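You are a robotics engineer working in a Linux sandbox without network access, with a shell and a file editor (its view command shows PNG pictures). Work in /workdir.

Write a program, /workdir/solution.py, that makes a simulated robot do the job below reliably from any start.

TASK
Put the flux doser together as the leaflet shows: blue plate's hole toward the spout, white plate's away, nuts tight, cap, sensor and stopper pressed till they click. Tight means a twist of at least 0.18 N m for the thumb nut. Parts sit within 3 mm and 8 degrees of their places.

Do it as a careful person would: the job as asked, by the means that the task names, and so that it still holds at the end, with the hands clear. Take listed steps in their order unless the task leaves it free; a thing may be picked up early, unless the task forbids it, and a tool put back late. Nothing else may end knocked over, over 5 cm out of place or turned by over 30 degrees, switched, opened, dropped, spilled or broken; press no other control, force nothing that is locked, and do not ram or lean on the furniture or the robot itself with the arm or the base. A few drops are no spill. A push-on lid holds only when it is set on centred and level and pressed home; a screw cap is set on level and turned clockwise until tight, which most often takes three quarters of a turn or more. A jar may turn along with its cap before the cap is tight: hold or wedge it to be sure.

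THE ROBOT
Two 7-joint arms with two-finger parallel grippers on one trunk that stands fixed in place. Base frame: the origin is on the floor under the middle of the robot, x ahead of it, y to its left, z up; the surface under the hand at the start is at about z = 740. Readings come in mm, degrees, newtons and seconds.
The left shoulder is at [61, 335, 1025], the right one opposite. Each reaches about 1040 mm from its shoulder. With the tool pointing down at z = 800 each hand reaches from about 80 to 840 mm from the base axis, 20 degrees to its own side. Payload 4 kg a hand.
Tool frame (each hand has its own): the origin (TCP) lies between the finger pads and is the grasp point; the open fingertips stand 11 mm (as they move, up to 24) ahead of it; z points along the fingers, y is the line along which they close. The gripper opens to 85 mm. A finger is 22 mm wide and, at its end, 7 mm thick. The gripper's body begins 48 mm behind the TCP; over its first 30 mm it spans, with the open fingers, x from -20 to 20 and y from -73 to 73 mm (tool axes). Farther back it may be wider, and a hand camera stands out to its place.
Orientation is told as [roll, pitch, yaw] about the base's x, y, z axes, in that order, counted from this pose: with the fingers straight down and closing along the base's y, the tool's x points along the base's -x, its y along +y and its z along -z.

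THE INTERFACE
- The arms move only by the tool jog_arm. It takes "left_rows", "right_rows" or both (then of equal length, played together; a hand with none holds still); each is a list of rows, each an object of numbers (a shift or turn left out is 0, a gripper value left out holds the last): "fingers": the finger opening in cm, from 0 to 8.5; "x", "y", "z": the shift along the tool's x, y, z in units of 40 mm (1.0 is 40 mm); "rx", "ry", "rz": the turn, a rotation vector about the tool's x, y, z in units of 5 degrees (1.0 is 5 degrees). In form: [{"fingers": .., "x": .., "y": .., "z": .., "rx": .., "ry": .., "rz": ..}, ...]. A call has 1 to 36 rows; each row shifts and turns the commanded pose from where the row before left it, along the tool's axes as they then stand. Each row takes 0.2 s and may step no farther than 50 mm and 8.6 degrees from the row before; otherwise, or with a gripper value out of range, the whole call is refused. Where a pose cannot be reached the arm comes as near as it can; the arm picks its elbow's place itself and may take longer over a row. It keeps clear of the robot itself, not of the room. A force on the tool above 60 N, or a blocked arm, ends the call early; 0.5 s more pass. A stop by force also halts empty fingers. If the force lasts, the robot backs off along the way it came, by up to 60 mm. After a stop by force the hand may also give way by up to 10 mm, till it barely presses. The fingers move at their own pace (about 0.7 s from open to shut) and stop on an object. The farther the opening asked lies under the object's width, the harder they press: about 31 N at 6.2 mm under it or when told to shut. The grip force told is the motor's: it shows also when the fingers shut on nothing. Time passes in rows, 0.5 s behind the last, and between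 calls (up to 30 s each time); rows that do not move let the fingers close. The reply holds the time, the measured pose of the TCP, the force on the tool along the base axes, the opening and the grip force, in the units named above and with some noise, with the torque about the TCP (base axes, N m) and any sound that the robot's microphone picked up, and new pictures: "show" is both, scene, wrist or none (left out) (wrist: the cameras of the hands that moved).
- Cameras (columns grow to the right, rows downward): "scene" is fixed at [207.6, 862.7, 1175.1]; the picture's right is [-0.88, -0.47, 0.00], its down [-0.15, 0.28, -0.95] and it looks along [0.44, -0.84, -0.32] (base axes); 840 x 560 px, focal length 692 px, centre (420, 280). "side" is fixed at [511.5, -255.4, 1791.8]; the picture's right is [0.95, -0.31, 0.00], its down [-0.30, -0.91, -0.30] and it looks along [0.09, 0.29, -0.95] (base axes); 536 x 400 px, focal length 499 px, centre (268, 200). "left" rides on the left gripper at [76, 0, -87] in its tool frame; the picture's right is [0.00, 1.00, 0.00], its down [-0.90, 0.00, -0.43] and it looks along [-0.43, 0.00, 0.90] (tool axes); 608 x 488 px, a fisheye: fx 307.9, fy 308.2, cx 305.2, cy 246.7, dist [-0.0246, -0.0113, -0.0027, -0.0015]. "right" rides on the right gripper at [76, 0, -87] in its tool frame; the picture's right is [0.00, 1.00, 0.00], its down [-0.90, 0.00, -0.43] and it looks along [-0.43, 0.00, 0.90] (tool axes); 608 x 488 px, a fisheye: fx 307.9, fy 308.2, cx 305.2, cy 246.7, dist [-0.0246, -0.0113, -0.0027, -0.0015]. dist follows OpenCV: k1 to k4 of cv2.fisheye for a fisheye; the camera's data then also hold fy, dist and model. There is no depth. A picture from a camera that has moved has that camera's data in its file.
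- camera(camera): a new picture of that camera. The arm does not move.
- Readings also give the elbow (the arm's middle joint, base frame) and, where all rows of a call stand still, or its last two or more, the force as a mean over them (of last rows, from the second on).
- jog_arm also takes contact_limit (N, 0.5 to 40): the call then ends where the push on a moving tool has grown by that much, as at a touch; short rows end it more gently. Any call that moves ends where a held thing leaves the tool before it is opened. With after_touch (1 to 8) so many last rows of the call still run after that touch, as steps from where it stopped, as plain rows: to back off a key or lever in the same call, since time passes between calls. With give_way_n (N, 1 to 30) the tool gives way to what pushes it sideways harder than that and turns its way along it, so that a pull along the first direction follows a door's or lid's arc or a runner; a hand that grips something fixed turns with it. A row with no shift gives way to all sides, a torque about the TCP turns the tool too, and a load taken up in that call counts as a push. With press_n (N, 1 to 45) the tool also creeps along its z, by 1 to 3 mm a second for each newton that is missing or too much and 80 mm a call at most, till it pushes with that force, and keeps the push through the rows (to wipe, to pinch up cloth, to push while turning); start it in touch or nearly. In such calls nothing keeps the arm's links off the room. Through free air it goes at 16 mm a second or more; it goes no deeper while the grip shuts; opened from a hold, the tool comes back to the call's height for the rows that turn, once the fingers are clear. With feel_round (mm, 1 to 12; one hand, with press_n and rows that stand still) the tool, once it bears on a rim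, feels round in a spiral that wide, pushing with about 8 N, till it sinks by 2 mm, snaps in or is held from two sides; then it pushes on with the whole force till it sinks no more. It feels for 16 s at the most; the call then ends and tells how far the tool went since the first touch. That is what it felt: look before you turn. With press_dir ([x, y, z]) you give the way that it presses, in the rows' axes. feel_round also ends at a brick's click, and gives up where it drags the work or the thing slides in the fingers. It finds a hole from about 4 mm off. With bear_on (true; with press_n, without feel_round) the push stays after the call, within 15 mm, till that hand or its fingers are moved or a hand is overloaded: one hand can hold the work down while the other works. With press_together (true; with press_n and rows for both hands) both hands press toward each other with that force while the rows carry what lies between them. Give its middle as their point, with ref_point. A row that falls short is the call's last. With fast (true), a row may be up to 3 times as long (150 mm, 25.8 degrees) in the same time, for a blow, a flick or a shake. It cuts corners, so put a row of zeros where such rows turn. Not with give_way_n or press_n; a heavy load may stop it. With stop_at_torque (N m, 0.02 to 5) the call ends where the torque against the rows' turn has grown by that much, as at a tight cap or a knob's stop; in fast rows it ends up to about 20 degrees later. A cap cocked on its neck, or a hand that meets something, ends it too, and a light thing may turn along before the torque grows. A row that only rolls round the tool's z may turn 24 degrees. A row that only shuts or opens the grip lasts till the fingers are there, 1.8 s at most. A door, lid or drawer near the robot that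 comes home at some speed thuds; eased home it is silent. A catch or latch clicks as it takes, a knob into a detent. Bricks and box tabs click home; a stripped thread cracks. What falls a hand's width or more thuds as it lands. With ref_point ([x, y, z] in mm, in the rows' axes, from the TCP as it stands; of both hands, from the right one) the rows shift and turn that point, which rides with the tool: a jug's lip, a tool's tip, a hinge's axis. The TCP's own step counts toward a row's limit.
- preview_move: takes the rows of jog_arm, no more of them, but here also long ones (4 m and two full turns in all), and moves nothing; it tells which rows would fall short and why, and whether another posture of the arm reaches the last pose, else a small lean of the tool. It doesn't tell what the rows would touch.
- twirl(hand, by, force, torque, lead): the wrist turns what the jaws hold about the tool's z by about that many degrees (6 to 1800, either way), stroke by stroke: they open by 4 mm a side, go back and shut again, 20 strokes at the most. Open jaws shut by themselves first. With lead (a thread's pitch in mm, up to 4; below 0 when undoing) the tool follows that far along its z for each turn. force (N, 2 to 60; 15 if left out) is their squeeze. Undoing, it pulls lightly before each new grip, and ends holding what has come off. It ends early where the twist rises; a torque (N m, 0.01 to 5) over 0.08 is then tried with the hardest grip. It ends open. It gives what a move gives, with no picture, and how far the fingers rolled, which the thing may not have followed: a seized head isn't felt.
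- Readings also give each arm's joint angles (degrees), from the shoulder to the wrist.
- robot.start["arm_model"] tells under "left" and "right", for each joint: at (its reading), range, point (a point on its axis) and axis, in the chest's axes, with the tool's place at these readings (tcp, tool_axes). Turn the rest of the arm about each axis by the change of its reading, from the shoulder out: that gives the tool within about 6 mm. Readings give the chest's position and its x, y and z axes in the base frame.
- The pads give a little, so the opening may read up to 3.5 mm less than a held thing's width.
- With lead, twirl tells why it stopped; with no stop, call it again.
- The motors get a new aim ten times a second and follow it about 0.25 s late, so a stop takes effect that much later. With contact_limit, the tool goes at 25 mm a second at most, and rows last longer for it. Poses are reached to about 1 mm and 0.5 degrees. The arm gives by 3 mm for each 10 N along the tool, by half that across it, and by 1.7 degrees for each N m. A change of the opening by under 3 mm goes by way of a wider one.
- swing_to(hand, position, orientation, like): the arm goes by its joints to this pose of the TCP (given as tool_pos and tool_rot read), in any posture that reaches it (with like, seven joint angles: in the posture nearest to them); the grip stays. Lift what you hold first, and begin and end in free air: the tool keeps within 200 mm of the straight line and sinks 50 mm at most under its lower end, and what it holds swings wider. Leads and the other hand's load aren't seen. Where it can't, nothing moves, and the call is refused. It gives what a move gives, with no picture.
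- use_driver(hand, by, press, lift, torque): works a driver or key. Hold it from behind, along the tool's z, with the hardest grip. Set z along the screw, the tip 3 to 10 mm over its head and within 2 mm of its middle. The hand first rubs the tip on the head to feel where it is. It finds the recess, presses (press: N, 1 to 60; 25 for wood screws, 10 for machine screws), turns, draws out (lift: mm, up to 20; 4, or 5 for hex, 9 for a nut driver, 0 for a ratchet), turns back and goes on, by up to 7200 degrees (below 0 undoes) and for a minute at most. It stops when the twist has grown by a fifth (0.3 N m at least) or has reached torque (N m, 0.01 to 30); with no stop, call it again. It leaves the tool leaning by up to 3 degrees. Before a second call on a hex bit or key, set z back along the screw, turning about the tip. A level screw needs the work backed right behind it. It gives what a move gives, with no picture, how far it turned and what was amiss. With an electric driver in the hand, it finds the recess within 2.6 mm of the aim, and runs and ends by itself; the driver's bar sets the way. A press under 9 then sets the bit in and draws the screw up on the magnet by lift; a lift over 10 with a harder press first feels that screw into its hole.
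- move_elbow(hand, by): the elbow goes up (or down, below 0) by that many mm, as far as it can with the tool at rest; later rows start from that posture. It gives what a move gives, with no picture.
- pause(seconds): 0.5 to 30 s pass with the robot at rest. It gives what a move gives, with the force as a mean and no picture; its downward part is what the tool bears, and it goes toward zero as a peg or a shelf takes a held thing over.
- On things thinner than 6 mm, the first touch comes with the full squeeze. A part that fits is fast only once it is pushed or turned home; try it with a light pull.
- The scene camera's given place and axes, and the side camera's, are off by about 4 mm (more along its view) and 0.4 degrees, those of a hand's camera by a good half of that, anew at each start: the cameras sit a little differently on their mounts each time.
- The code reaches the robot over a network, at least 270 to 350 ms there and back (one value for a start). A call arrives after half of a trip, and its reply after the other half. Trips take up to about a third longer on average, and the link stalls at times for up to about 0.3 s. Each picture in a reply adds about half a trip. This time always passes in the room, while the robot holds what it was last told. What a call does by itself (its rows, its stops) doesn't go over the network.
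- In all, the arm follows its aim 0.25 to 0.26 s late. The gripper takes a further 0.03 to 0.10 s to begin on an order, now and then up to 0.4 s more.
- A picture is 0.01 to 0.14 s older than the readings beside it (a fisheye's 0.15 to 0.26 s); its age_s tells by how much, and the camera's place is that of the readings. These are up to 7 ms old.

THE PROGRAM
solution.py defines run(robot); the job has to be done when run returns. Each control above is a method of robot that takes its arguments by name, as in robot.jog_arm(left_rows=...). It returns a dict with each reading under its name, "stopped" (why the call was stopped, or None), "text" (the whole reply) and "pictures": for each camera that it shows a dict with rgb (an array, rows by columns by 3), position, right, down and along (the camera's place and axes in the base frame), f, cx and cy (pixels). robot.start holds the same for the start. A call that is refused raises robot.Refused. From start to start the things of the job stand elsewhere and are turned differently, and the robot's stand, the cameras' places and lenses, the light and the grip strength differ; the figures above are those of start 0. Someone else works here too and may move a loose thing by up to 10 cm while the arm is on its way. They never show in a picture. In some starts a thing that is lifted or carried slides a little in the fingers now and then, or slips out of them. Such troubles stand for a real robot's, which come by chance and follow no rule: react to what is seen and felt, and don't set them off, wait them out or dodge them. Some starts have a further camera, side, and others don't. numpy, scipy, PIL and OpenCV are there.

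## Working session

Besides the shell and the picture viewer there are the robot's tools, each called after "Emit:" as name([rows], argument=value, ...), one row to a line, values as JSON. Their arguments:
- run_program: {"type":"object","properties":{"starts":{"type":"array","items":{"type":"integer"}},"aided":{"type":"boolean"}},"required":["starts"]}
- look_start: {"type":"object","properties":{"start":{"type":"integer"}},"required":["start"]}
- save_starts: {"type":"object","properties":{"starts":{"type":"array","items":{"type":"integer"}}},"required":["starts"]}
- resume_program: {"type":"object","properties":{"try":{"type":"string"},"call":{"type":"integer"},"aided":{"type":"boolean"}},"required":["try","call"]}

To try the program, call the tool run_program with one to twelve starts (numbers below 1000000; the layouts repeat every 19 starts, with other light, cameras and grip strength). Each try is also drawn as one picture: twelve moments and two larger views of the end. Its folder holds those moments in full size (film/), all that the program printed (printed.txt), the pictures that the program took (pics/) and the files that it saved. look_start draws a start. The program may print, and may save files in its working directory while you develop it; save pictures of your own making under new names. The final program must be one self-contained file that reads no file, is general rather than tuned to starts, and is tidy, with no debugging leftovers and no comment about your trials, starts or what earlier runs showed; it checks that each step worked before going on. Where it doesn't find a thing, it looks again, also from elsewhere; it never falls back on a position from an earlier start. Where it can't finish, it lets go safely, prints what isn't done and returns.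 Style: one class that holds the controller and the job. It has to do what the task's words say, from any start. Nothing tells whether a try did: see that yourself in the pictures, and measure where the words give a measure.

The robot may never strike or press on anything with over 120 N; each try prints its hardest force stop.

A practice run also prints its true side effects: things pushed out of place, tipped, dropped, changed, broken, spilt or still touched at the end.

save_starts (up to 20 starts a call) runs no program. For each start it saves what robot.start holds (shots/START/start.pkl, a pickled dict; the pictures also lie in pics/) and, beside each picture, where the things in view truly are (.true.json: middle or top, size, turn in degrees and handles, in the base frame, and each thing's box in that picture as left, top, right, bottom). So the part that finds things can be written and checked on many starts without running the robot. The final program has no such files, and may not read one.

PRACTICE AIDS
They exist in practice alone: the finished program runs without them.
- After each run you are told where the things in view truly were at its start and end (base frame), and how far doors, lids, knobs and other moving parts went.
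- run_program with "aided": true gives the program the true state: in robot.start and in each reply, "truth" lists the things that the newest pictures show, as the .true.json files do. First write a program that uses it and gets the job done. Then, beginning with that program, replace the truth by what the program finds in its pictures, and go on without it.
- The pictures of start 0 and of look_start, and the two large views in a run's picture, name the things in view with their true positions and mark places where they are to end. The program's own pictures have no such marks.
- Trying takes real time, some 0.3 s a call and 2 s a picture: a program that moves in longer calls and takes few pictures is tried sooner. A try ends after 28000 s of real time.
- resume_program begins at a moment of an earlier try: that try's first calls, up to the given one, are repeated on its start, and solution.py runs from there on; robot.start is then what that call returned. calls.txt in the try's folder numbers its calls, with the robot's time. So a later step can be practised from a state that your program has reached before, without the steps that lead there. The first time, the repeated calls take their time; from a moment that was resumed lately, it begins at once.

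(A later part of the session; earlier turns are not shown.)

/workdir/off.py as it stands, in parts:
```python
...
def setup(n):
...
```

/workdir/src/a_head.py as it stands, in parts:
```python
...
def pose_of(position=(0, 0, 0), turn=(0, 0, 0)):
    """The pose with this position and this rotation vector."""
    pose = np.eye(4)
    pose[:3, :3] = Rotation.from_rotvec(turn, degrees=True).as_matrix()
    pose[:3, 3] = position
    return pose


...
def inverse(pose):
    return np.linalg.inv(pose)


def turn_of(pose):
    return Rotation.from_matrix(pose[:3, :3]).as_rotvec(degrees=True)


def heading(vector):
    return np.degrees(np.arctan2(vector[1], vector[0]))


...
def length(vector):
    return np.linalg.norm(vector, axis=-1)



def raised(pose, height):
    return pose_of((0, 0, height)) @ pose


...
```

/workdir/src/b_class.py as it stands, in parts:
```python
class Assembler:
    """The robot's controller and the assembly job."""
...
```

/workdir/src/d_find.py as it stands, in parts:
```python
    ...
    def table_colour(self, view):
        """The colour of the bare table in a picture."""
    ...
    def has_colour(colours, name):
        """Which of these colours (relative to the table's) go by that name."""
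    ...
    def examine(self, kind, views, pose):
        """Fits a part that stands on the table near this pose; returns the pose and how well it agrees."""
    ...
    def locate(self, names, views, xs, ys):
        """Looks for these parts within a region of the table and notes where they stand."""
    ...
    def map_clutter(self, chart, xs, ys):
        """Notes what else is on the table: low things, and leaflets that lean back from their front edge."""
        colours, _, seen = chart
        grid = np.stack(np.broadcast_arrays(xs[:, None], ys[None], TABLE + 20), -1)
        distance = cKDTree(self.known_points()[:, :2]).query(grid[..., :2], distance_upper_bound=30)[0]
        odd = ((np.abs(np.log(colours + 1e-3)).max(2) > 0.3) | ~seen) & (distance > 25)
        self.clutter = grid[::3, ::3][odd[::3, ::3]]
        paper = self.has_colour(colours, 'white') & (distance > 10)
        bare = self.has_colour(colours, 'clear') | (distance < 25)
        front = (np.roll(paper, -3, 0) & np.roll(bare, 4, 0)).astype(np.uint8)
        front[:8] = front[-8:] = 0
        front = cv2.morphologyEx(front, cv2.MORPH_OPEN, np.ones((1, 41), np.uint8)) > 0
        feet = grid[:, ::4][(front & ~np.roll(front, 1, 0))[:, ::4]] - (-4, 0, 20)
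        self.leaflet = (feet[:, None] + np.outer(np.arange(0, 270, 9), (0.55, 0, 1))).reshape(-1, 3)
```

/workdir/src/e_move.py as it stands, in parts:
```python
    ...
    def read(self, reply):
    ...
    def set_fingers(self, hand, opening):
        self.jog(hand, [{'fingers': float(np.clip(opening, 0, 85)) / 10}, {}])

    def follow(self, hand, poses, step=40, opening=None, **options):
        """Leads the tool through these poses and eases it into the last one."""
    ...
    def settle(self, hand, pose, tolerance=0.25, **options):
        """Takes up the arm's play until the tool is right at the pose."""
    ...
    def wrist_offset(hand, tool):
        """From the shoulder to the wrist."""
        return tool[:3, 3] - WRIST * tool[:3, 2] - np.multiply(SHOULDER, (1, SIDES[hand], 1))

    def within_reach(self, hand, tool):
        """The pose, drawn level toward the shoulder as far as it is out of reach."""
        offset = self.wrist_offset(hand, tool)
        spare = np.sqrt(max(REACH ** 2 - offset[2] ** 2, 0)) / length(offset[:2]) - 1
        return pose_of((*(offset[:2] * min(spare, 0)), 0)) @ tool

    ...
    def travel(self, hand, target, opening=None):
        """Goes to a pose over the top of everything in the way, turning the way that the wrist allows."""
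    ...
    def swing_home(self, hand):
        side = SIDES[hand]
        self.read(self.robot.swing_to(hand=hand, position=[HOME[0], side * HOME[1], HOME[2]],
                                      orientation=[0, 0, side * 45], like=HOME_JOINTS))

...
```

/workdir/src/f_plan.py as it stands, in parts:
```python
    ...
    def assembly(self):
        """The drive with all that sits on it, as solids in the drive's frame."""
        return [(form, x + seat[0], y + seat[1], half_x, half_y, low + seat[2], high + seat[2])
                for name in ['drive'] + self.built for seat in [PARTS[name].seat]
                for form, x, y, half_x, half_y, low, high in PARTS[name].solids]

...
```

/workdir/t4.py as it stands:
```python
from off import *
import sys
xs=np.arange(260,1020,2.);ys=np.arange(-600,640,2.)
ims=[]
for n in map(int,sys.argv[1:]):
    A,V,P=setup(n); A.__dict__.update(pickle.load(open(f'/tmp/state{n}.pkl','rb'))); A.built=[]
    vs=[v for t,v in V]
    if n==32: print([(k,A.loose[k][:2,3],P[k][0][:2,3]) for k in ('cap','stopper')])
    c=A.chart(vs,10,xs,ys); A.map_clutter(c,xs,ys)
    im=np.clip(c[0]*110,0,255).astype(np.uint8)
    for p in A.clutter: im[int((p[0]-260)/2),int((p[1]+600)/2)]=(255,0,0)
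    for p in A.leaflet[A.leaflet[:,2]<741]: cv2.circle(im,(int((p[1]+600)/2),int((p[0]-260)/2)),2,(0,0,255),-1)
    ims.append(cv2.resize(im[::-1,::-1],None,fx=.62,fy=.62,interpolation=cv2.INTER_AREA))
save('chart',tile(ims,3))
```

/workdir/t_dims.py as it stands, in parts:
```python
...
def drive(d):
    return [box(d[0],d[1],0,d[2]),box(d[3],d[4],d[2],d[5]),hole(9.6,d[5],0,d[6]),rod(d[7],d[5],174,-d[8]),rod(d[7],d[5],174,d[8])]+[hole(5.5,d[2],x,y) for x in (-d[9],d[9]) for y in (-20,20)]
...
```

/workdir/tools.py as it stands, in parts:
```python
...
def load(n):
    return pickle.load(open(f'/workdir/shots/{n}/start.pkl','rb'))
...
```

View /workdir/pics/chart.png

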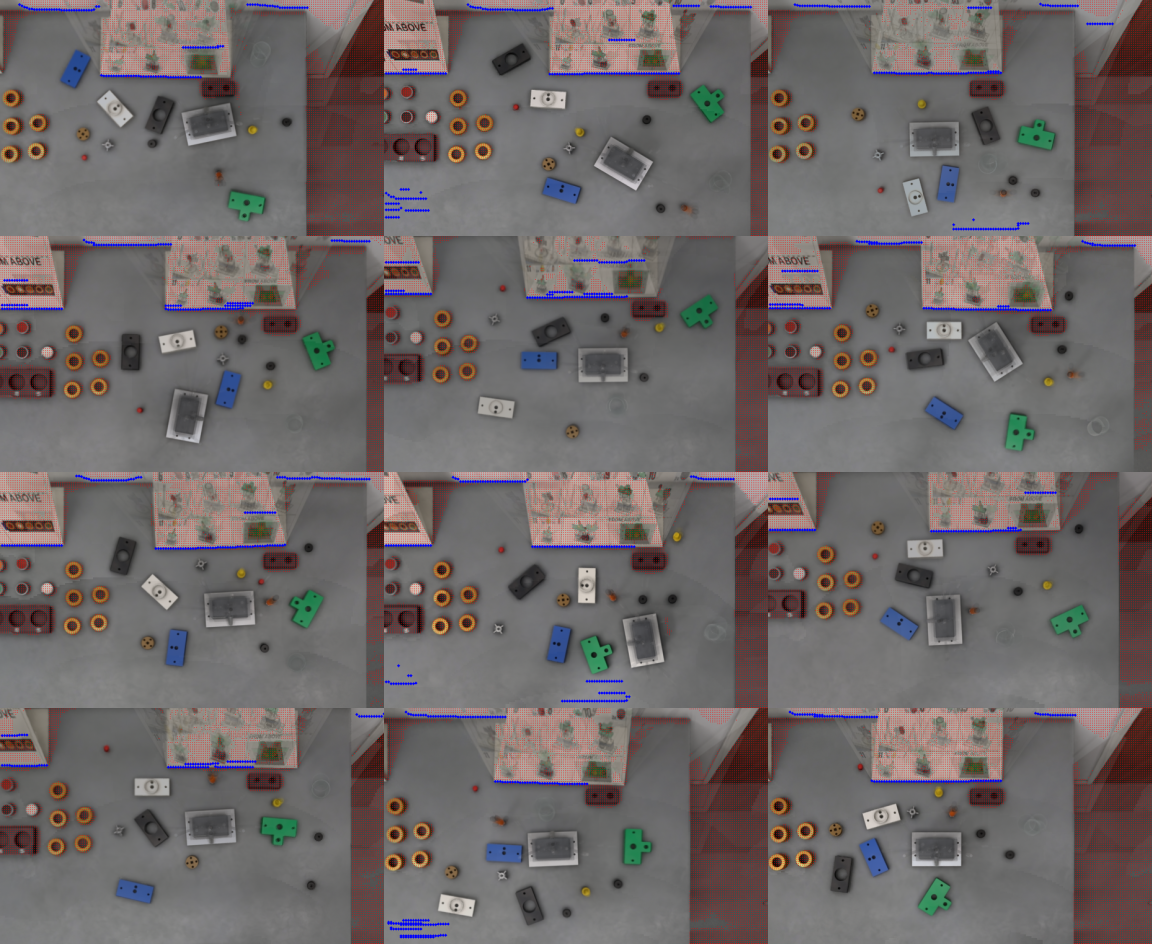

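```bash
cd /workdir && python3 - <<'E'
s=open('src/d_find.py').read()
a=s.index("        paper = self.has_colour"); b=s.index("        front[:8]")
s=s[:a]+'''        paper = colours.mean(2) * (self.has_colour(colours, 'white') & (distance > 10))
        front = (np.roll(paper, -3, 0) > 1.3 * np.roll(colours.mean(2), 4, 0)).astype(np.uint8)
'''+s[b:]
s=s.replace("front[:8] = front[-8:] = 0","front[(xs < 550) | (xs > xs[-8])] = 0")
open('src/d_find.py','w').write(s)
E
cat > t5.py <<'E'
from off import *
import sys
for n in range(19,38):
    A,V,P=setup(n); A.__dict__.update(pickle.load(open(f'/tmp/state{n}.pkl','rb')))
    P['second nut']=P['first nut']
    E=np.array([min((A.loose[k][:2,3]-t[:2,3] for t in P[k]),key=length) for k in A.loose])
    L=np.array([A.loose[k][1,3]>0 for k in A.loose])
    print(n,'drive',A.drive[:2,3]-P['drive'][0][:2,3],'L',E[L].mean(0),'R',E[~L].mean(0),'max',length(E).max().round(1),[sum(t=='drive' and v.hand==h for t,v in V) for h in SIDES],*[np.r_[A.mount[h][:3,3],turn_of(A.mount[h])].round(1) for h in SIDES])
E
python3 t5.py; python3 t4.py 19 20 21 23 25 28 29 30 31 33 34 37
```

```text
19 drive [-0.76 -0.4 ] L [-1.66 -0.16] R [-1.31 -0.74] max 2.9 [4, 4] [ 1.7  1.5 -0.3 -0.2  0.2  0.2] [ 0.4  0.6  2.   0.2  0.4 -0.3]
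20 drive [ 0.19 -0.71] L [-1.21 -0.57] R [-0.82 -0.46] max 3.0 [4, 4] [ 0.6  1.9 -1.6  0.4 -0.1  0.2] [ 0.2  2.6 -2.5  0.1  0.   0.1]
21 drive [ 0.36 -0.62] L [-0.19 -0.89] R [ 0.19 -1.09] max 1.4 [4, 4] [-0.5  1.1 -1.   0.2  0.1 -0.1] [ 1.9  1.6  1.3  0.2 -0.2 -0.2]
22 drive [ 0.48 -0.73] L [-0.72 -0.53] R [-0.74 -0.81] max 2.0 [4, 4] [ 0.8 -0.7 -2.7  0.1  0.2 -0.2] [ 0.4  2.6 -0.2  0.1 -0.1  0. ]
23 drive [ 0.77 -0.24] L [-0.29 -0.21] R [0.66 0.08] max 1.5 [4, 4] [ 1.5  0.1 -1.5  0.3  0.2  0.4] [ 0.7  0.4 -1.6 -0.1 -0.1  0. ]
24 drive [0.13 1.11] L [-0.61  0.99] R [-0.6   1.11] max 1.8 [4, 4] [-1.7  1.4  1.   0.   0.   0.1] [ 1.6  0.   2.1  0.2 -0.1  0.2]
25 drive [-0.06 -0.76] L [-1.11 -0.53] R [-0.38 -0.68] max 2.9 [4, 4] [-0.9  0.1 -3.3  0.3  0.1 -0.5] [ 0.9  1.8 -2.3  0.5  0.   0. ]
26 drive [ 1.87 -0.21] L [ 0.57 -0.12] R [ 0.78 -0.67] max 2.1 [4, 4] [-2.1  0.5 -3.2  0.1  0.1 -0.2] [-0.9  1.3  1.   0.3 -0.1  0.3]
27 drive [0.53 0.43] L [-0.06  0.19] R [-0.58  0.9 ] max 1.6 [4, 4] [-2.3  2.3  3.5  0.1  0.2 -0.1] [-0.7  0.5  0.5  0.4  0.3  0. ]
28 drive [0.21 1.08] L [ 0.76 -0.66] R [-0.94  0.98] max 2.4 [0, 4] [ 0.3  0.7 -3.1 -0.2  0.2  0.3] [-0.6  2.6 -3.7  0.3  0.3 -0.3]
29 drive [ 0.42 -0.11] L [-0.51  0.33] R [-0.19 -0.36] max 1.8 [4, 4] [ 1.1 -1.3 -3.   0.4  0.2 -0. ] [-0.4  1.7  2.2  0.1 -0.1  0.2]
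30 drive [-0.61  0.51] L [-1.42  0.29] R [-0.83  0.12] max 2.2 [4, 4] [-1.9  0.9  0.2  0.2  0.2  0.1] [-0.7  0.5 -4.   0.1 -0.1 -0.2]
31 drive [-0.2   1.18] L [-1.03  1.48] R [-0.95  0.45] max 2.2 [4, 4] [-0.1  0.5  1.9 -0.   0.2 -0.1] [-0.7  1.6  1.7 -0.2 -0.  -0.1]
32 drive [0.16 1.57] L [-1.1   1.24] R [-1.15  1.11] max 3.2 [4, 4] [-1.5  1.3  4.   0.   0.3 -0.4] [0.9 1.8 1.9 0.3 0.1 0.1]
33 drive [ 0.21 -0.53] L [-0.38 -0.04] R [-1.03 -0.76] max 2.1 [4, 0] [-0.8  3.1 -0.6  0.1 -0.   0.2] [ 0.2 -1.1  1.5 -0.4 -0.1 -0.1]
34 drive [ 0.34 -0.1 ] L [-0.37 -0.48] R [-0.33 -0.74] max 1.5 [4, 4] [1.  0.4 0.1 0.4 0.1 0.1] [ 1.   0.5 -0.7  0.1 -0.2  0.3]
35 drive [-0.48  0.16] L [-0.96 -0.36] R [-1.62 -0.09] max 2.4 [4, 4] [ 0.5  0.5  0.1  0.2 -0.  -0. ] [ 1.4 -0.3  0.3  0.  -0.1  0.4]
36 drive [0.24 0.38] L [-0.5   0.77] R [-0.49  0.61] max 1.7 [4, 4] [-1.   0.1  1.3  0.3  0.2  0.1] [-0.5  0.7  0.4  0.2 -0.2  0.1]
37 drive [0.69 0.04] L [-0.04 -0.02] R [ 0.03 -0.35] max 1.7 [4, 4] [0.2 2.1 1.2 0.5 0.2 0. ] [ 0.2  0.7 -1.1  0.1 -0.   0.4]
```

View /workdir/pics/chart.png

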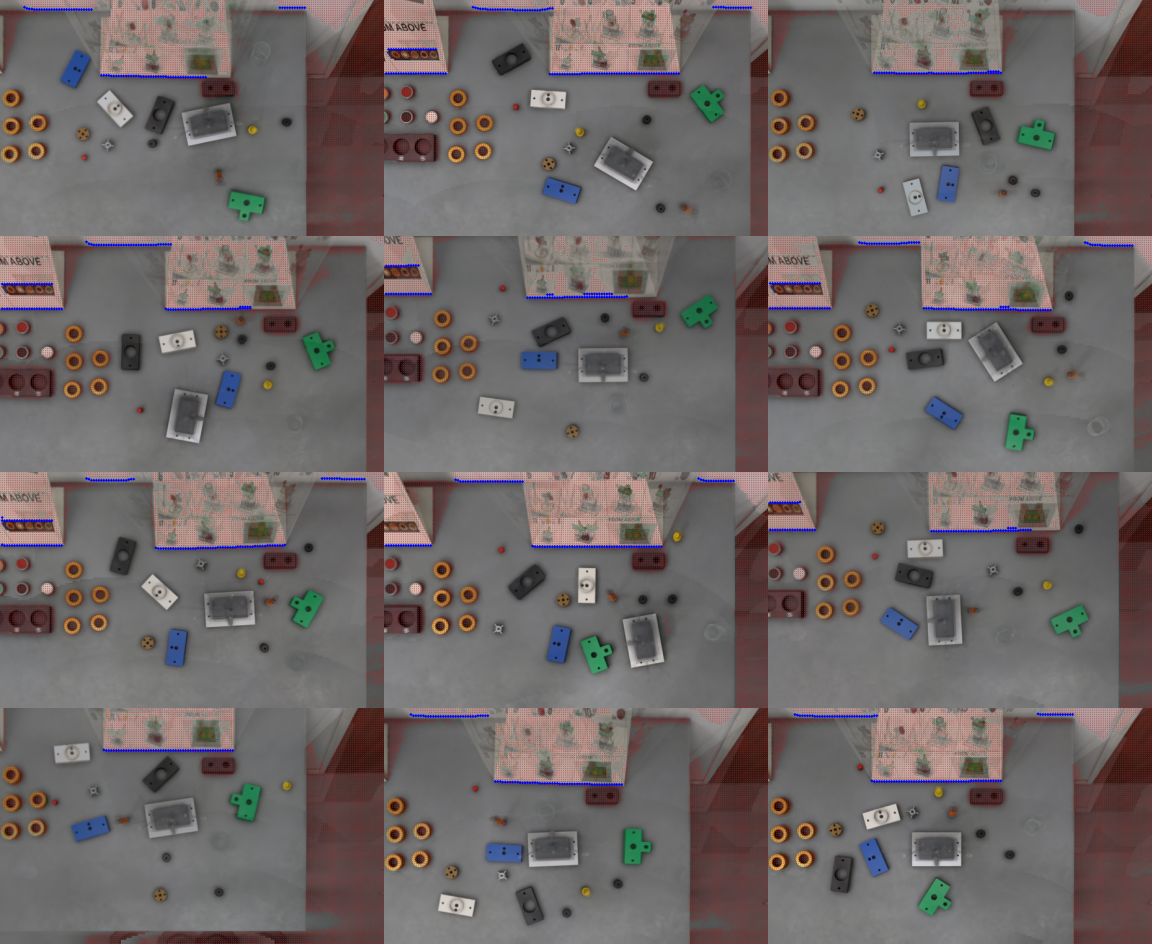

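```bash
cd /workdir && cat > src/g_job.py <<'E'

    # ---- The job ----

    def sweep(self, hand):
        """Pictures of this hand's half of the table."""
        self.use(hand)
        views, side = [], SIDES[hand]
        for x, y, z, lean in SURVEY:
            self.travel(hand, pose_of((x, side * y, z), (0, 0, side * 35)) @ pose_of(turn=(0, -lean, 0)) @ DOWN, 85)
            views.append(self.look(hand))
        self.grey[hand] = np.median([self.table_colour(view) for view in views], 0)
        return views

    def calibrate(self, hand, views):
        """Finds how the hand's camera sits on its mount, by looking at the drive from four sides."""
        self.use(hand)
        views = [view for view in views if view.hand == hand and length(view.camera[:2, 3] - self.drive[:2, 3]) < 260]
        outward = heading(self.wrist_offset(hand, self.drive @ DOWN))
        for twist, offset in ((40, 0), (125, 30), (215, 60), (305, 0)):
            turned = pose_of(self.drive[:3, 3], (0, 0, outward + SIDES[hand] * twist))
            self.travel(hand, turned @ pose_of((offset, 0, 215)) @ DOWN)
            views.append(self.look(hand))
        self.drive, _ = self.fit(PARTS['drive'].solids, views, self.drive, (5, 5, 0, 0, 0, 3), (8, 6, 4, 2.5, 1.5),
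                                 calibrate=True)

    def survey(self):
        for hand in SIDES:
            self.swing_home(hand)
        views = self.sweep('left') + self.sweep('right')
        xs, ys = np.arange(260, 1020, CELL), np.arange(-600, 640, CELL)
        charts = self.locate(list(PARTS), views, xs, ys)
        self.drive = self.loose.pop('drive')
        self.map_clutter(charts[10], xs, ys)
        for hand in ('right', 'left'):
            self.calibrate(hand, views)

    def pick(self, name, grasp):
        hand, opening = grasp.hand, grasp.width + 18
        self.use(hand)
        self.travel(hand, raised(grasp.pose @ grasp.grip, 65), opening)
        pose, score = self.examine(name, [self.look(hand)], grasp.pose)
        self.loose[name] = pose
        tool = pose @ grasp.grip
        self.follow(hand, [raised(tool, 45)])
        stopped = self.follow(hand, [raised(tool, 4)], 5, contact_limit=6)
        stopped = stopped or self.settle(hand, tool, 0.4, contact_limit=6)
        self.set_fingers(hand, 0)
        held = inverse(self.tool[hand]) @ pose
        held[1, 3] = inverse(grasp.grip)[1, 3]
        self.held = name, held
        del self.loose[name]
        self.follow(hand, [self.within_reach(hand, raised(tool, 40))], 15)

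    def measure_held(self, hand, view):
        name, held = self.held
        part = PARTS[name]
        turns = 3 if part.symmetry else 0
        pose, share = self.fit(part.solids, [view], view.tool @ held, (2, 0.5, 1, 0.3, 2, turns), axes=view.tool)
        self.held = name, inverse(view.tool) @ pose
        return share

    def aim(self, name, grasp):
        hand = grasp.hand
        self.travel(hand, raised(grasp.target @ inverse(self.held[1]), ENTRY[name] + 15))
        view = self.look(hand)
        self.measure_held(hand, view)
        screen = PARTS[name].solids, view.tool @ self.held[1]
        drive, share = self.fit(self.assembly(), [view], self.drive, (1, 1, 0, 0, 0, 0.5), (3, 2, 1.5), screens=[screen])
        return grasp.target @ inverse(self.held[1])

    def insert(self, name, grasp, tool):
        hand = grasp.hand
        self.follow(hand, [raised(tool, ENTRY[name] + 6)])
        self.settle(hand, raised(tool, ENTRY[name] + 3))
        return self.follow(hand, [raised(tool, -2)], 4, contact_limit=8)

    def release(self, name, grasp):
        hand = grasp.hand
        self.set_fingers(hand, grasp.width + 10)
        self.held = None
        self.built.append(name)
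        top = self.within_reach(hand, raised(self.tool[hand], TABLE + 215 - self.tool[hand][2, 3]))
        self.follow(hand, [top], 20)

    def mount_part(self, name):
        grasp = self.plan(name)
        self.pick(name, grasp)
        tool = self.aim(name, grasp)
        self.insert(name, grasp, tool)
        self.release(name, grasp)
E
cat > dev.py <<'E'


# ======== development harness ========
import pickle, os, time as _time, traceback, sys
np.set_printoptions(suppress=True, precision=2, linewidth=200)
LOG = open('log.txt', 'w')
def log(*a): print(*a, file=LOG, flush=True)
def p6(T): return np.r_[T[:3, 3], turn_of(T)]
def t6(T): return np.r_[T[:3, 3], Rotation.from_matrix((T @ DOWN)[:3, :3]).as_euler('xyz', degrees=True)]
class Spy:
    def __init__(s, robot, n=0): s.r = robot; s.start = robot.start; s.Refused = robot.Refused; s.n = n; s.last = None
    def __getattr__(s, k):
        f = getattr(s.r, k)
        def g(**a):
            r = f(**a); s.n += 1; s.last = r
            h = a.get('hand') or a.get('camera') or ('left' if 'left_rows' in a else 'right')
            b = {x: (len(v) if x.endswith('rows') else v) for x, v in a.items() if x not in ('hand', 'like', 'position', 'orientation')}
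            known = [l for l in r.get('text', '').split('\n') if l.strip() and not l.startswith(('left_', 'right_', 'time', 'chest', 'left joints', 'right joints', 'truth'))]
            if h + '_tool_pos' in r and k != 'camera':
                log('#%d' % s.n, r['time'], k[:5], h[0], *['%s=%s' % (x[-9:], v) for x, v in b.items()], np.array(r[h + '_tool_pos'] + r[h + '_tool_rot']), 'F', r[h + '_contact_force'], 'T', r[h + '_wrist_torque'], 'w', r[h + '_width'], r[h + '_grip_force'], 'q3,7', r[h + '_joint angles'][2], r[h + '_joint angles'][6], ' | '.join(known)[:400])
            else: log('#%d' % s.n, k, h)
            return r
        return g
class Dev(Assembler):
    nv = 0
    def look(s, hand):
        v = Assembler.look(s, hand); s.nv += 1
        pickle.dump((v, s.mount, s.grey, s.drive, s.built, s.held, s.loose), open('v%03d.pkl' % s.robot.n, 'wb')); return v
    def fit(s, solids, views, pose, *a, **k):
        r = Assembler.fit(s, solids, views, pose, *a, **k)
        if len(views) == 1 or k.get('calibrate'):
            ax = k.get('axes'); d = inverse(pose) @ r[0]
            if ax is not None: R = inverse(ax)[:3, :3] @ pose[:3, :3]; d6 = np.r_[R @ d[:3, 3], R @ turn_of(d)]
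            else: d6 = p6(d)
            log('   fit', len(solids), 'held' if ax is not None else '', d6, round(r[1], 2), p6(s.mount[views[0].hand]) if k.get('calibrate') else '')
        return r
    def plan(s, name):
        g = Assembler.plan(s, name); log('== plan', name, g and (round(g.cost, 1), g.hand, t6(g.grip))); return g
    def checkpoint(s, tag):
        pickle.dump({k: v for k, v in s.__dict__.items() if k != 'robot'}, open('state_%d.pkl' % s.robot.n, 'wb')); log('CHECKPOINT', tag, s.robot.n)
def make(robot, resume=None):
    A = Dev(Spy(robot, int(resume.split('_')[-1][:-4]) if resume else 0))
    if resume:
        A.__dict__.update(pickle.load(open(resume, 'rb'))); A.read(robot.start)
    return A
E
cat > build.py <<'E'
import sys,glob
src=''.join(open(f).read() for f in sorted(glob.glob('/workdir/src/[a-y]*.py')))
if len(sys.argv)>1: src+=open('/workdir/dev.py').read()+open(sys.argv[1]).read()
else: src+=open('/workdir/src/z_run.py').read()
compile(src,'solution.py','exec'); open('/workdir/solution.py','w').write(src); print(len(src.splitlines()),'lines')
E
cat > x1.py <<'E'
def run(robot):
    A = make(robot)
    try:
        A.survey(); A.checkpoint('survey')
        for name in list(PARTS)[1:6]:
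            A.mount_part(name); A.checkpoint(name)
            A.look('left' if A.tool['left'][2,3]<1000 else 'right')
    except Exception: traceback.print_exc(file=sys.stdout)
E
python3 build.py x1.py
```

```text
853 lines
```

Emit:
run_program(starts=[2])

```text
start 2: the program ran to its end; ended at 8 s after 4 calls; force stops 0; side effects: none; picture: runs/008_start2/film.png
truly, at the start (base frame, mm): doser drive middle [570.0, 103.0, 829.0], turned -89.0 degrees; outlet plate middle [425.0, 58.0, 745.0], turned -9.0 degrees; pocket wheel middle [651.0, 349.0, 746.0], turned -18.0 degrees; wheel housing middle [613.0, -64.0, 746.0], turned 21.0 degrees; inlet plate middle [382.0, 165.0, 748.0], turned -165.0 degrees; stirrer middle [519.0, 283.0, 748.0], turned 112.0 degrees; barrel middle [496.0, -74.0, 767.0], turned 98.0 degrees; bottle holder middle [589.0, -229.0, 747.0], turned -103.0 degrees; shaft cap middle [405.0, 277.0, 747.0], turned -43.0 degrees; thumb nut middle [396.0, -223.0, 748.0], turned -87.0 degrees; thumb nut middle [436.0, -150.0, 748.0], turned -8.0 degrees; level sensor middle [393.0, -118.0, 769.0], turned 152.0 degrees; dust stopper middle [681.0, 143.0, 755.0], turned -41.0 degrees
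truly, at the end (base frame, mm): doser drive middle [570.0, 103.0, 829.0], turned -89.0 degrees; outlet plate middle [425.0, 58.0, 745.0], turned -9.0 degrees; pocket wheel middle [651.0, 349.0, 746.0], turned -18.0 degrees; wheel housing middle [613.0, -64.0, 746.0], turned 21.0 degrees; inlet plate middle [382.0, 165.0, 748.0], turned -165.0 degrees; stirrer middle [519.0, 283.0, 748.0], turned 112.0 degrees; barrel middle [496.0, -74.0, 767.0], turned 98.0 degrees; bottle holder middle [589.0, -229.0, 747.0], turned -103.0 degrees; shaft cap middle [405.0, 277.0, 747.0], turned -43.0 degrees; thumb nut middle [396.0, -223.0, 748.0], turned -87.0 degrees; thumb nut middle [436.0, -150.0, 748.0], turned -8.0 degrees; level sensor middle [393.0, -118.0, 769.0], turned 152.0 degrees; dust stopper middle [681.0, 143.0, 755.0], turned -41.0 degrees; mask middle [533.0, 520.0, 748.0], turned -90.0 degrees; mask middle [623.0, 515.0, 748.0], turned -90.0 degrees; mask middle [523.0, 605.0, 748.0], turned -90.0 degrees
Traceback (most recent call last):
  File "solution.py", line 849, in run
    A.survey(); A.checkpoint('survey')
    ~~~~~~~~^^
  File "solution.py", line 739, in survey
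    views = self.sweep('left') + self.sweep('right')
            ~~~~~~~~~~^^^^^^^^
  File "solution.py", line 720, in sweep
    views.append(self.look(hand))
                 ~~~~~~~~~^^^^^^
  File "solution.py", line 828, in look
    pickle.dump((v, s.mount, s.grey, s.drive, s.built, s.held, s.loose), open('v%03d.pkl' % s.robot.n, 'wb')); return v
    ~~~~~~~~~~~^^^^^^^^^^^^^^^^^^^^^^^^^^^^^^^^^^^^^^^^^^^^^^^^^^^^^^^^^^^^^^^^^^^^^^^^^^^^^^^^^^^^^^^^^^^^^^
_pickle.PicklingError: Can't pickle <class '<run_path>.View'>: import of module '<run_path>' failed
```

```bash
cd /workdir && sed -i 's/pickle.dump((v, s.mount/pickle.dump((tuple(v), s.mount/' dev.py && python3 build.py x1.py
```

```text
853 lines
```

Emit:
run_program(starts=[2], aided=true)

```text
start 2: the program ran to its end; ended at 303 s after 149 calls; force stops 2, the hardest at 77 N; side effects: none; picture: runs/009_start2/film.png
truly, at the start (base frame, mm): doser drive middle [570.0, 103.0, 829.0], turned -89.0 degrees; outlet plate middle [425.0, 58.0, 745.0], turned -9.0 degrees; pocket wheel middle [651.0, 349.0, 746.0], turned -18.0 degrees; wheel housing middle [613.0, -64.0, 746.0], turned 21.0 degrees; inlet plate middle [382.0, 165.0, 748.0], turned -165.0 degrees; stirrer middle [519.0, 283.0, 748.0], turned 112.0 degrees; barrel middle [496.0, -74.0, 767.0], turned 98.0 degrees; bottle holder middle [589.0, -229.0, 747.0], turned -103.0 degrees; shaft cap middle [405.0, 277.0, 747.0], turned -43.0 degrees; thumb nut middle [396.0, -223.0, 748.0], turned -87.0 degrees; thumb nut middle [436.0, -150.0, 748.0], turned -8.0 degrees; level sensor middle [393.0, -118.0, 769.0], turned 152.0 degrees; dust stopper middle [681.0, 143.0, 755.0], turned -41.0 degrees
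truly, at the end (base frame, mm): doser drive middle [570.0, 103.0, 829.0], turned -89.0 degrees; outlet plate middle [570.0, 103.0, 807.0], turned -88.0 degrees; pocket wheel middle [672.0, 78.0, 746.0], turned 80.0 degrees; wheel housing middle [570.0, 102.0, 818.0], turned -89.0 degrees; inlet plate middle [570.0, 103.0, 832.0], turned -89.0 degrees; stirrer middle [570.0, 102.0, 842.0], turned 92.0 degrees; barrel middle [496.0, -74.0, 767.0], turned 98.0 degrees; bottle holder middle [589.0, -229.0, 747.0], turned -103.0 degrees; shaft cap middle [405.0, 277.0, 747.0], turned -43.0 degrees; thumb nut middle [396.0, -223.0, 748.0], turned -87.0 degrees; thumb nut middle [436.0, -150.0, 748.0], turned -8.0 degrees; level sensor middle [393.0, -118.0, 769.0], turned 152.0 degrees; dust stopper middle [680.0, 182.0, 755.0], turned -33.0 degrees; parts block middle [733.0, -65.0, 749.0], turned -90.0 degrees; flux doser leaflet middle [882.0, 95.0, 873.0], turned -90.0 degrees
```

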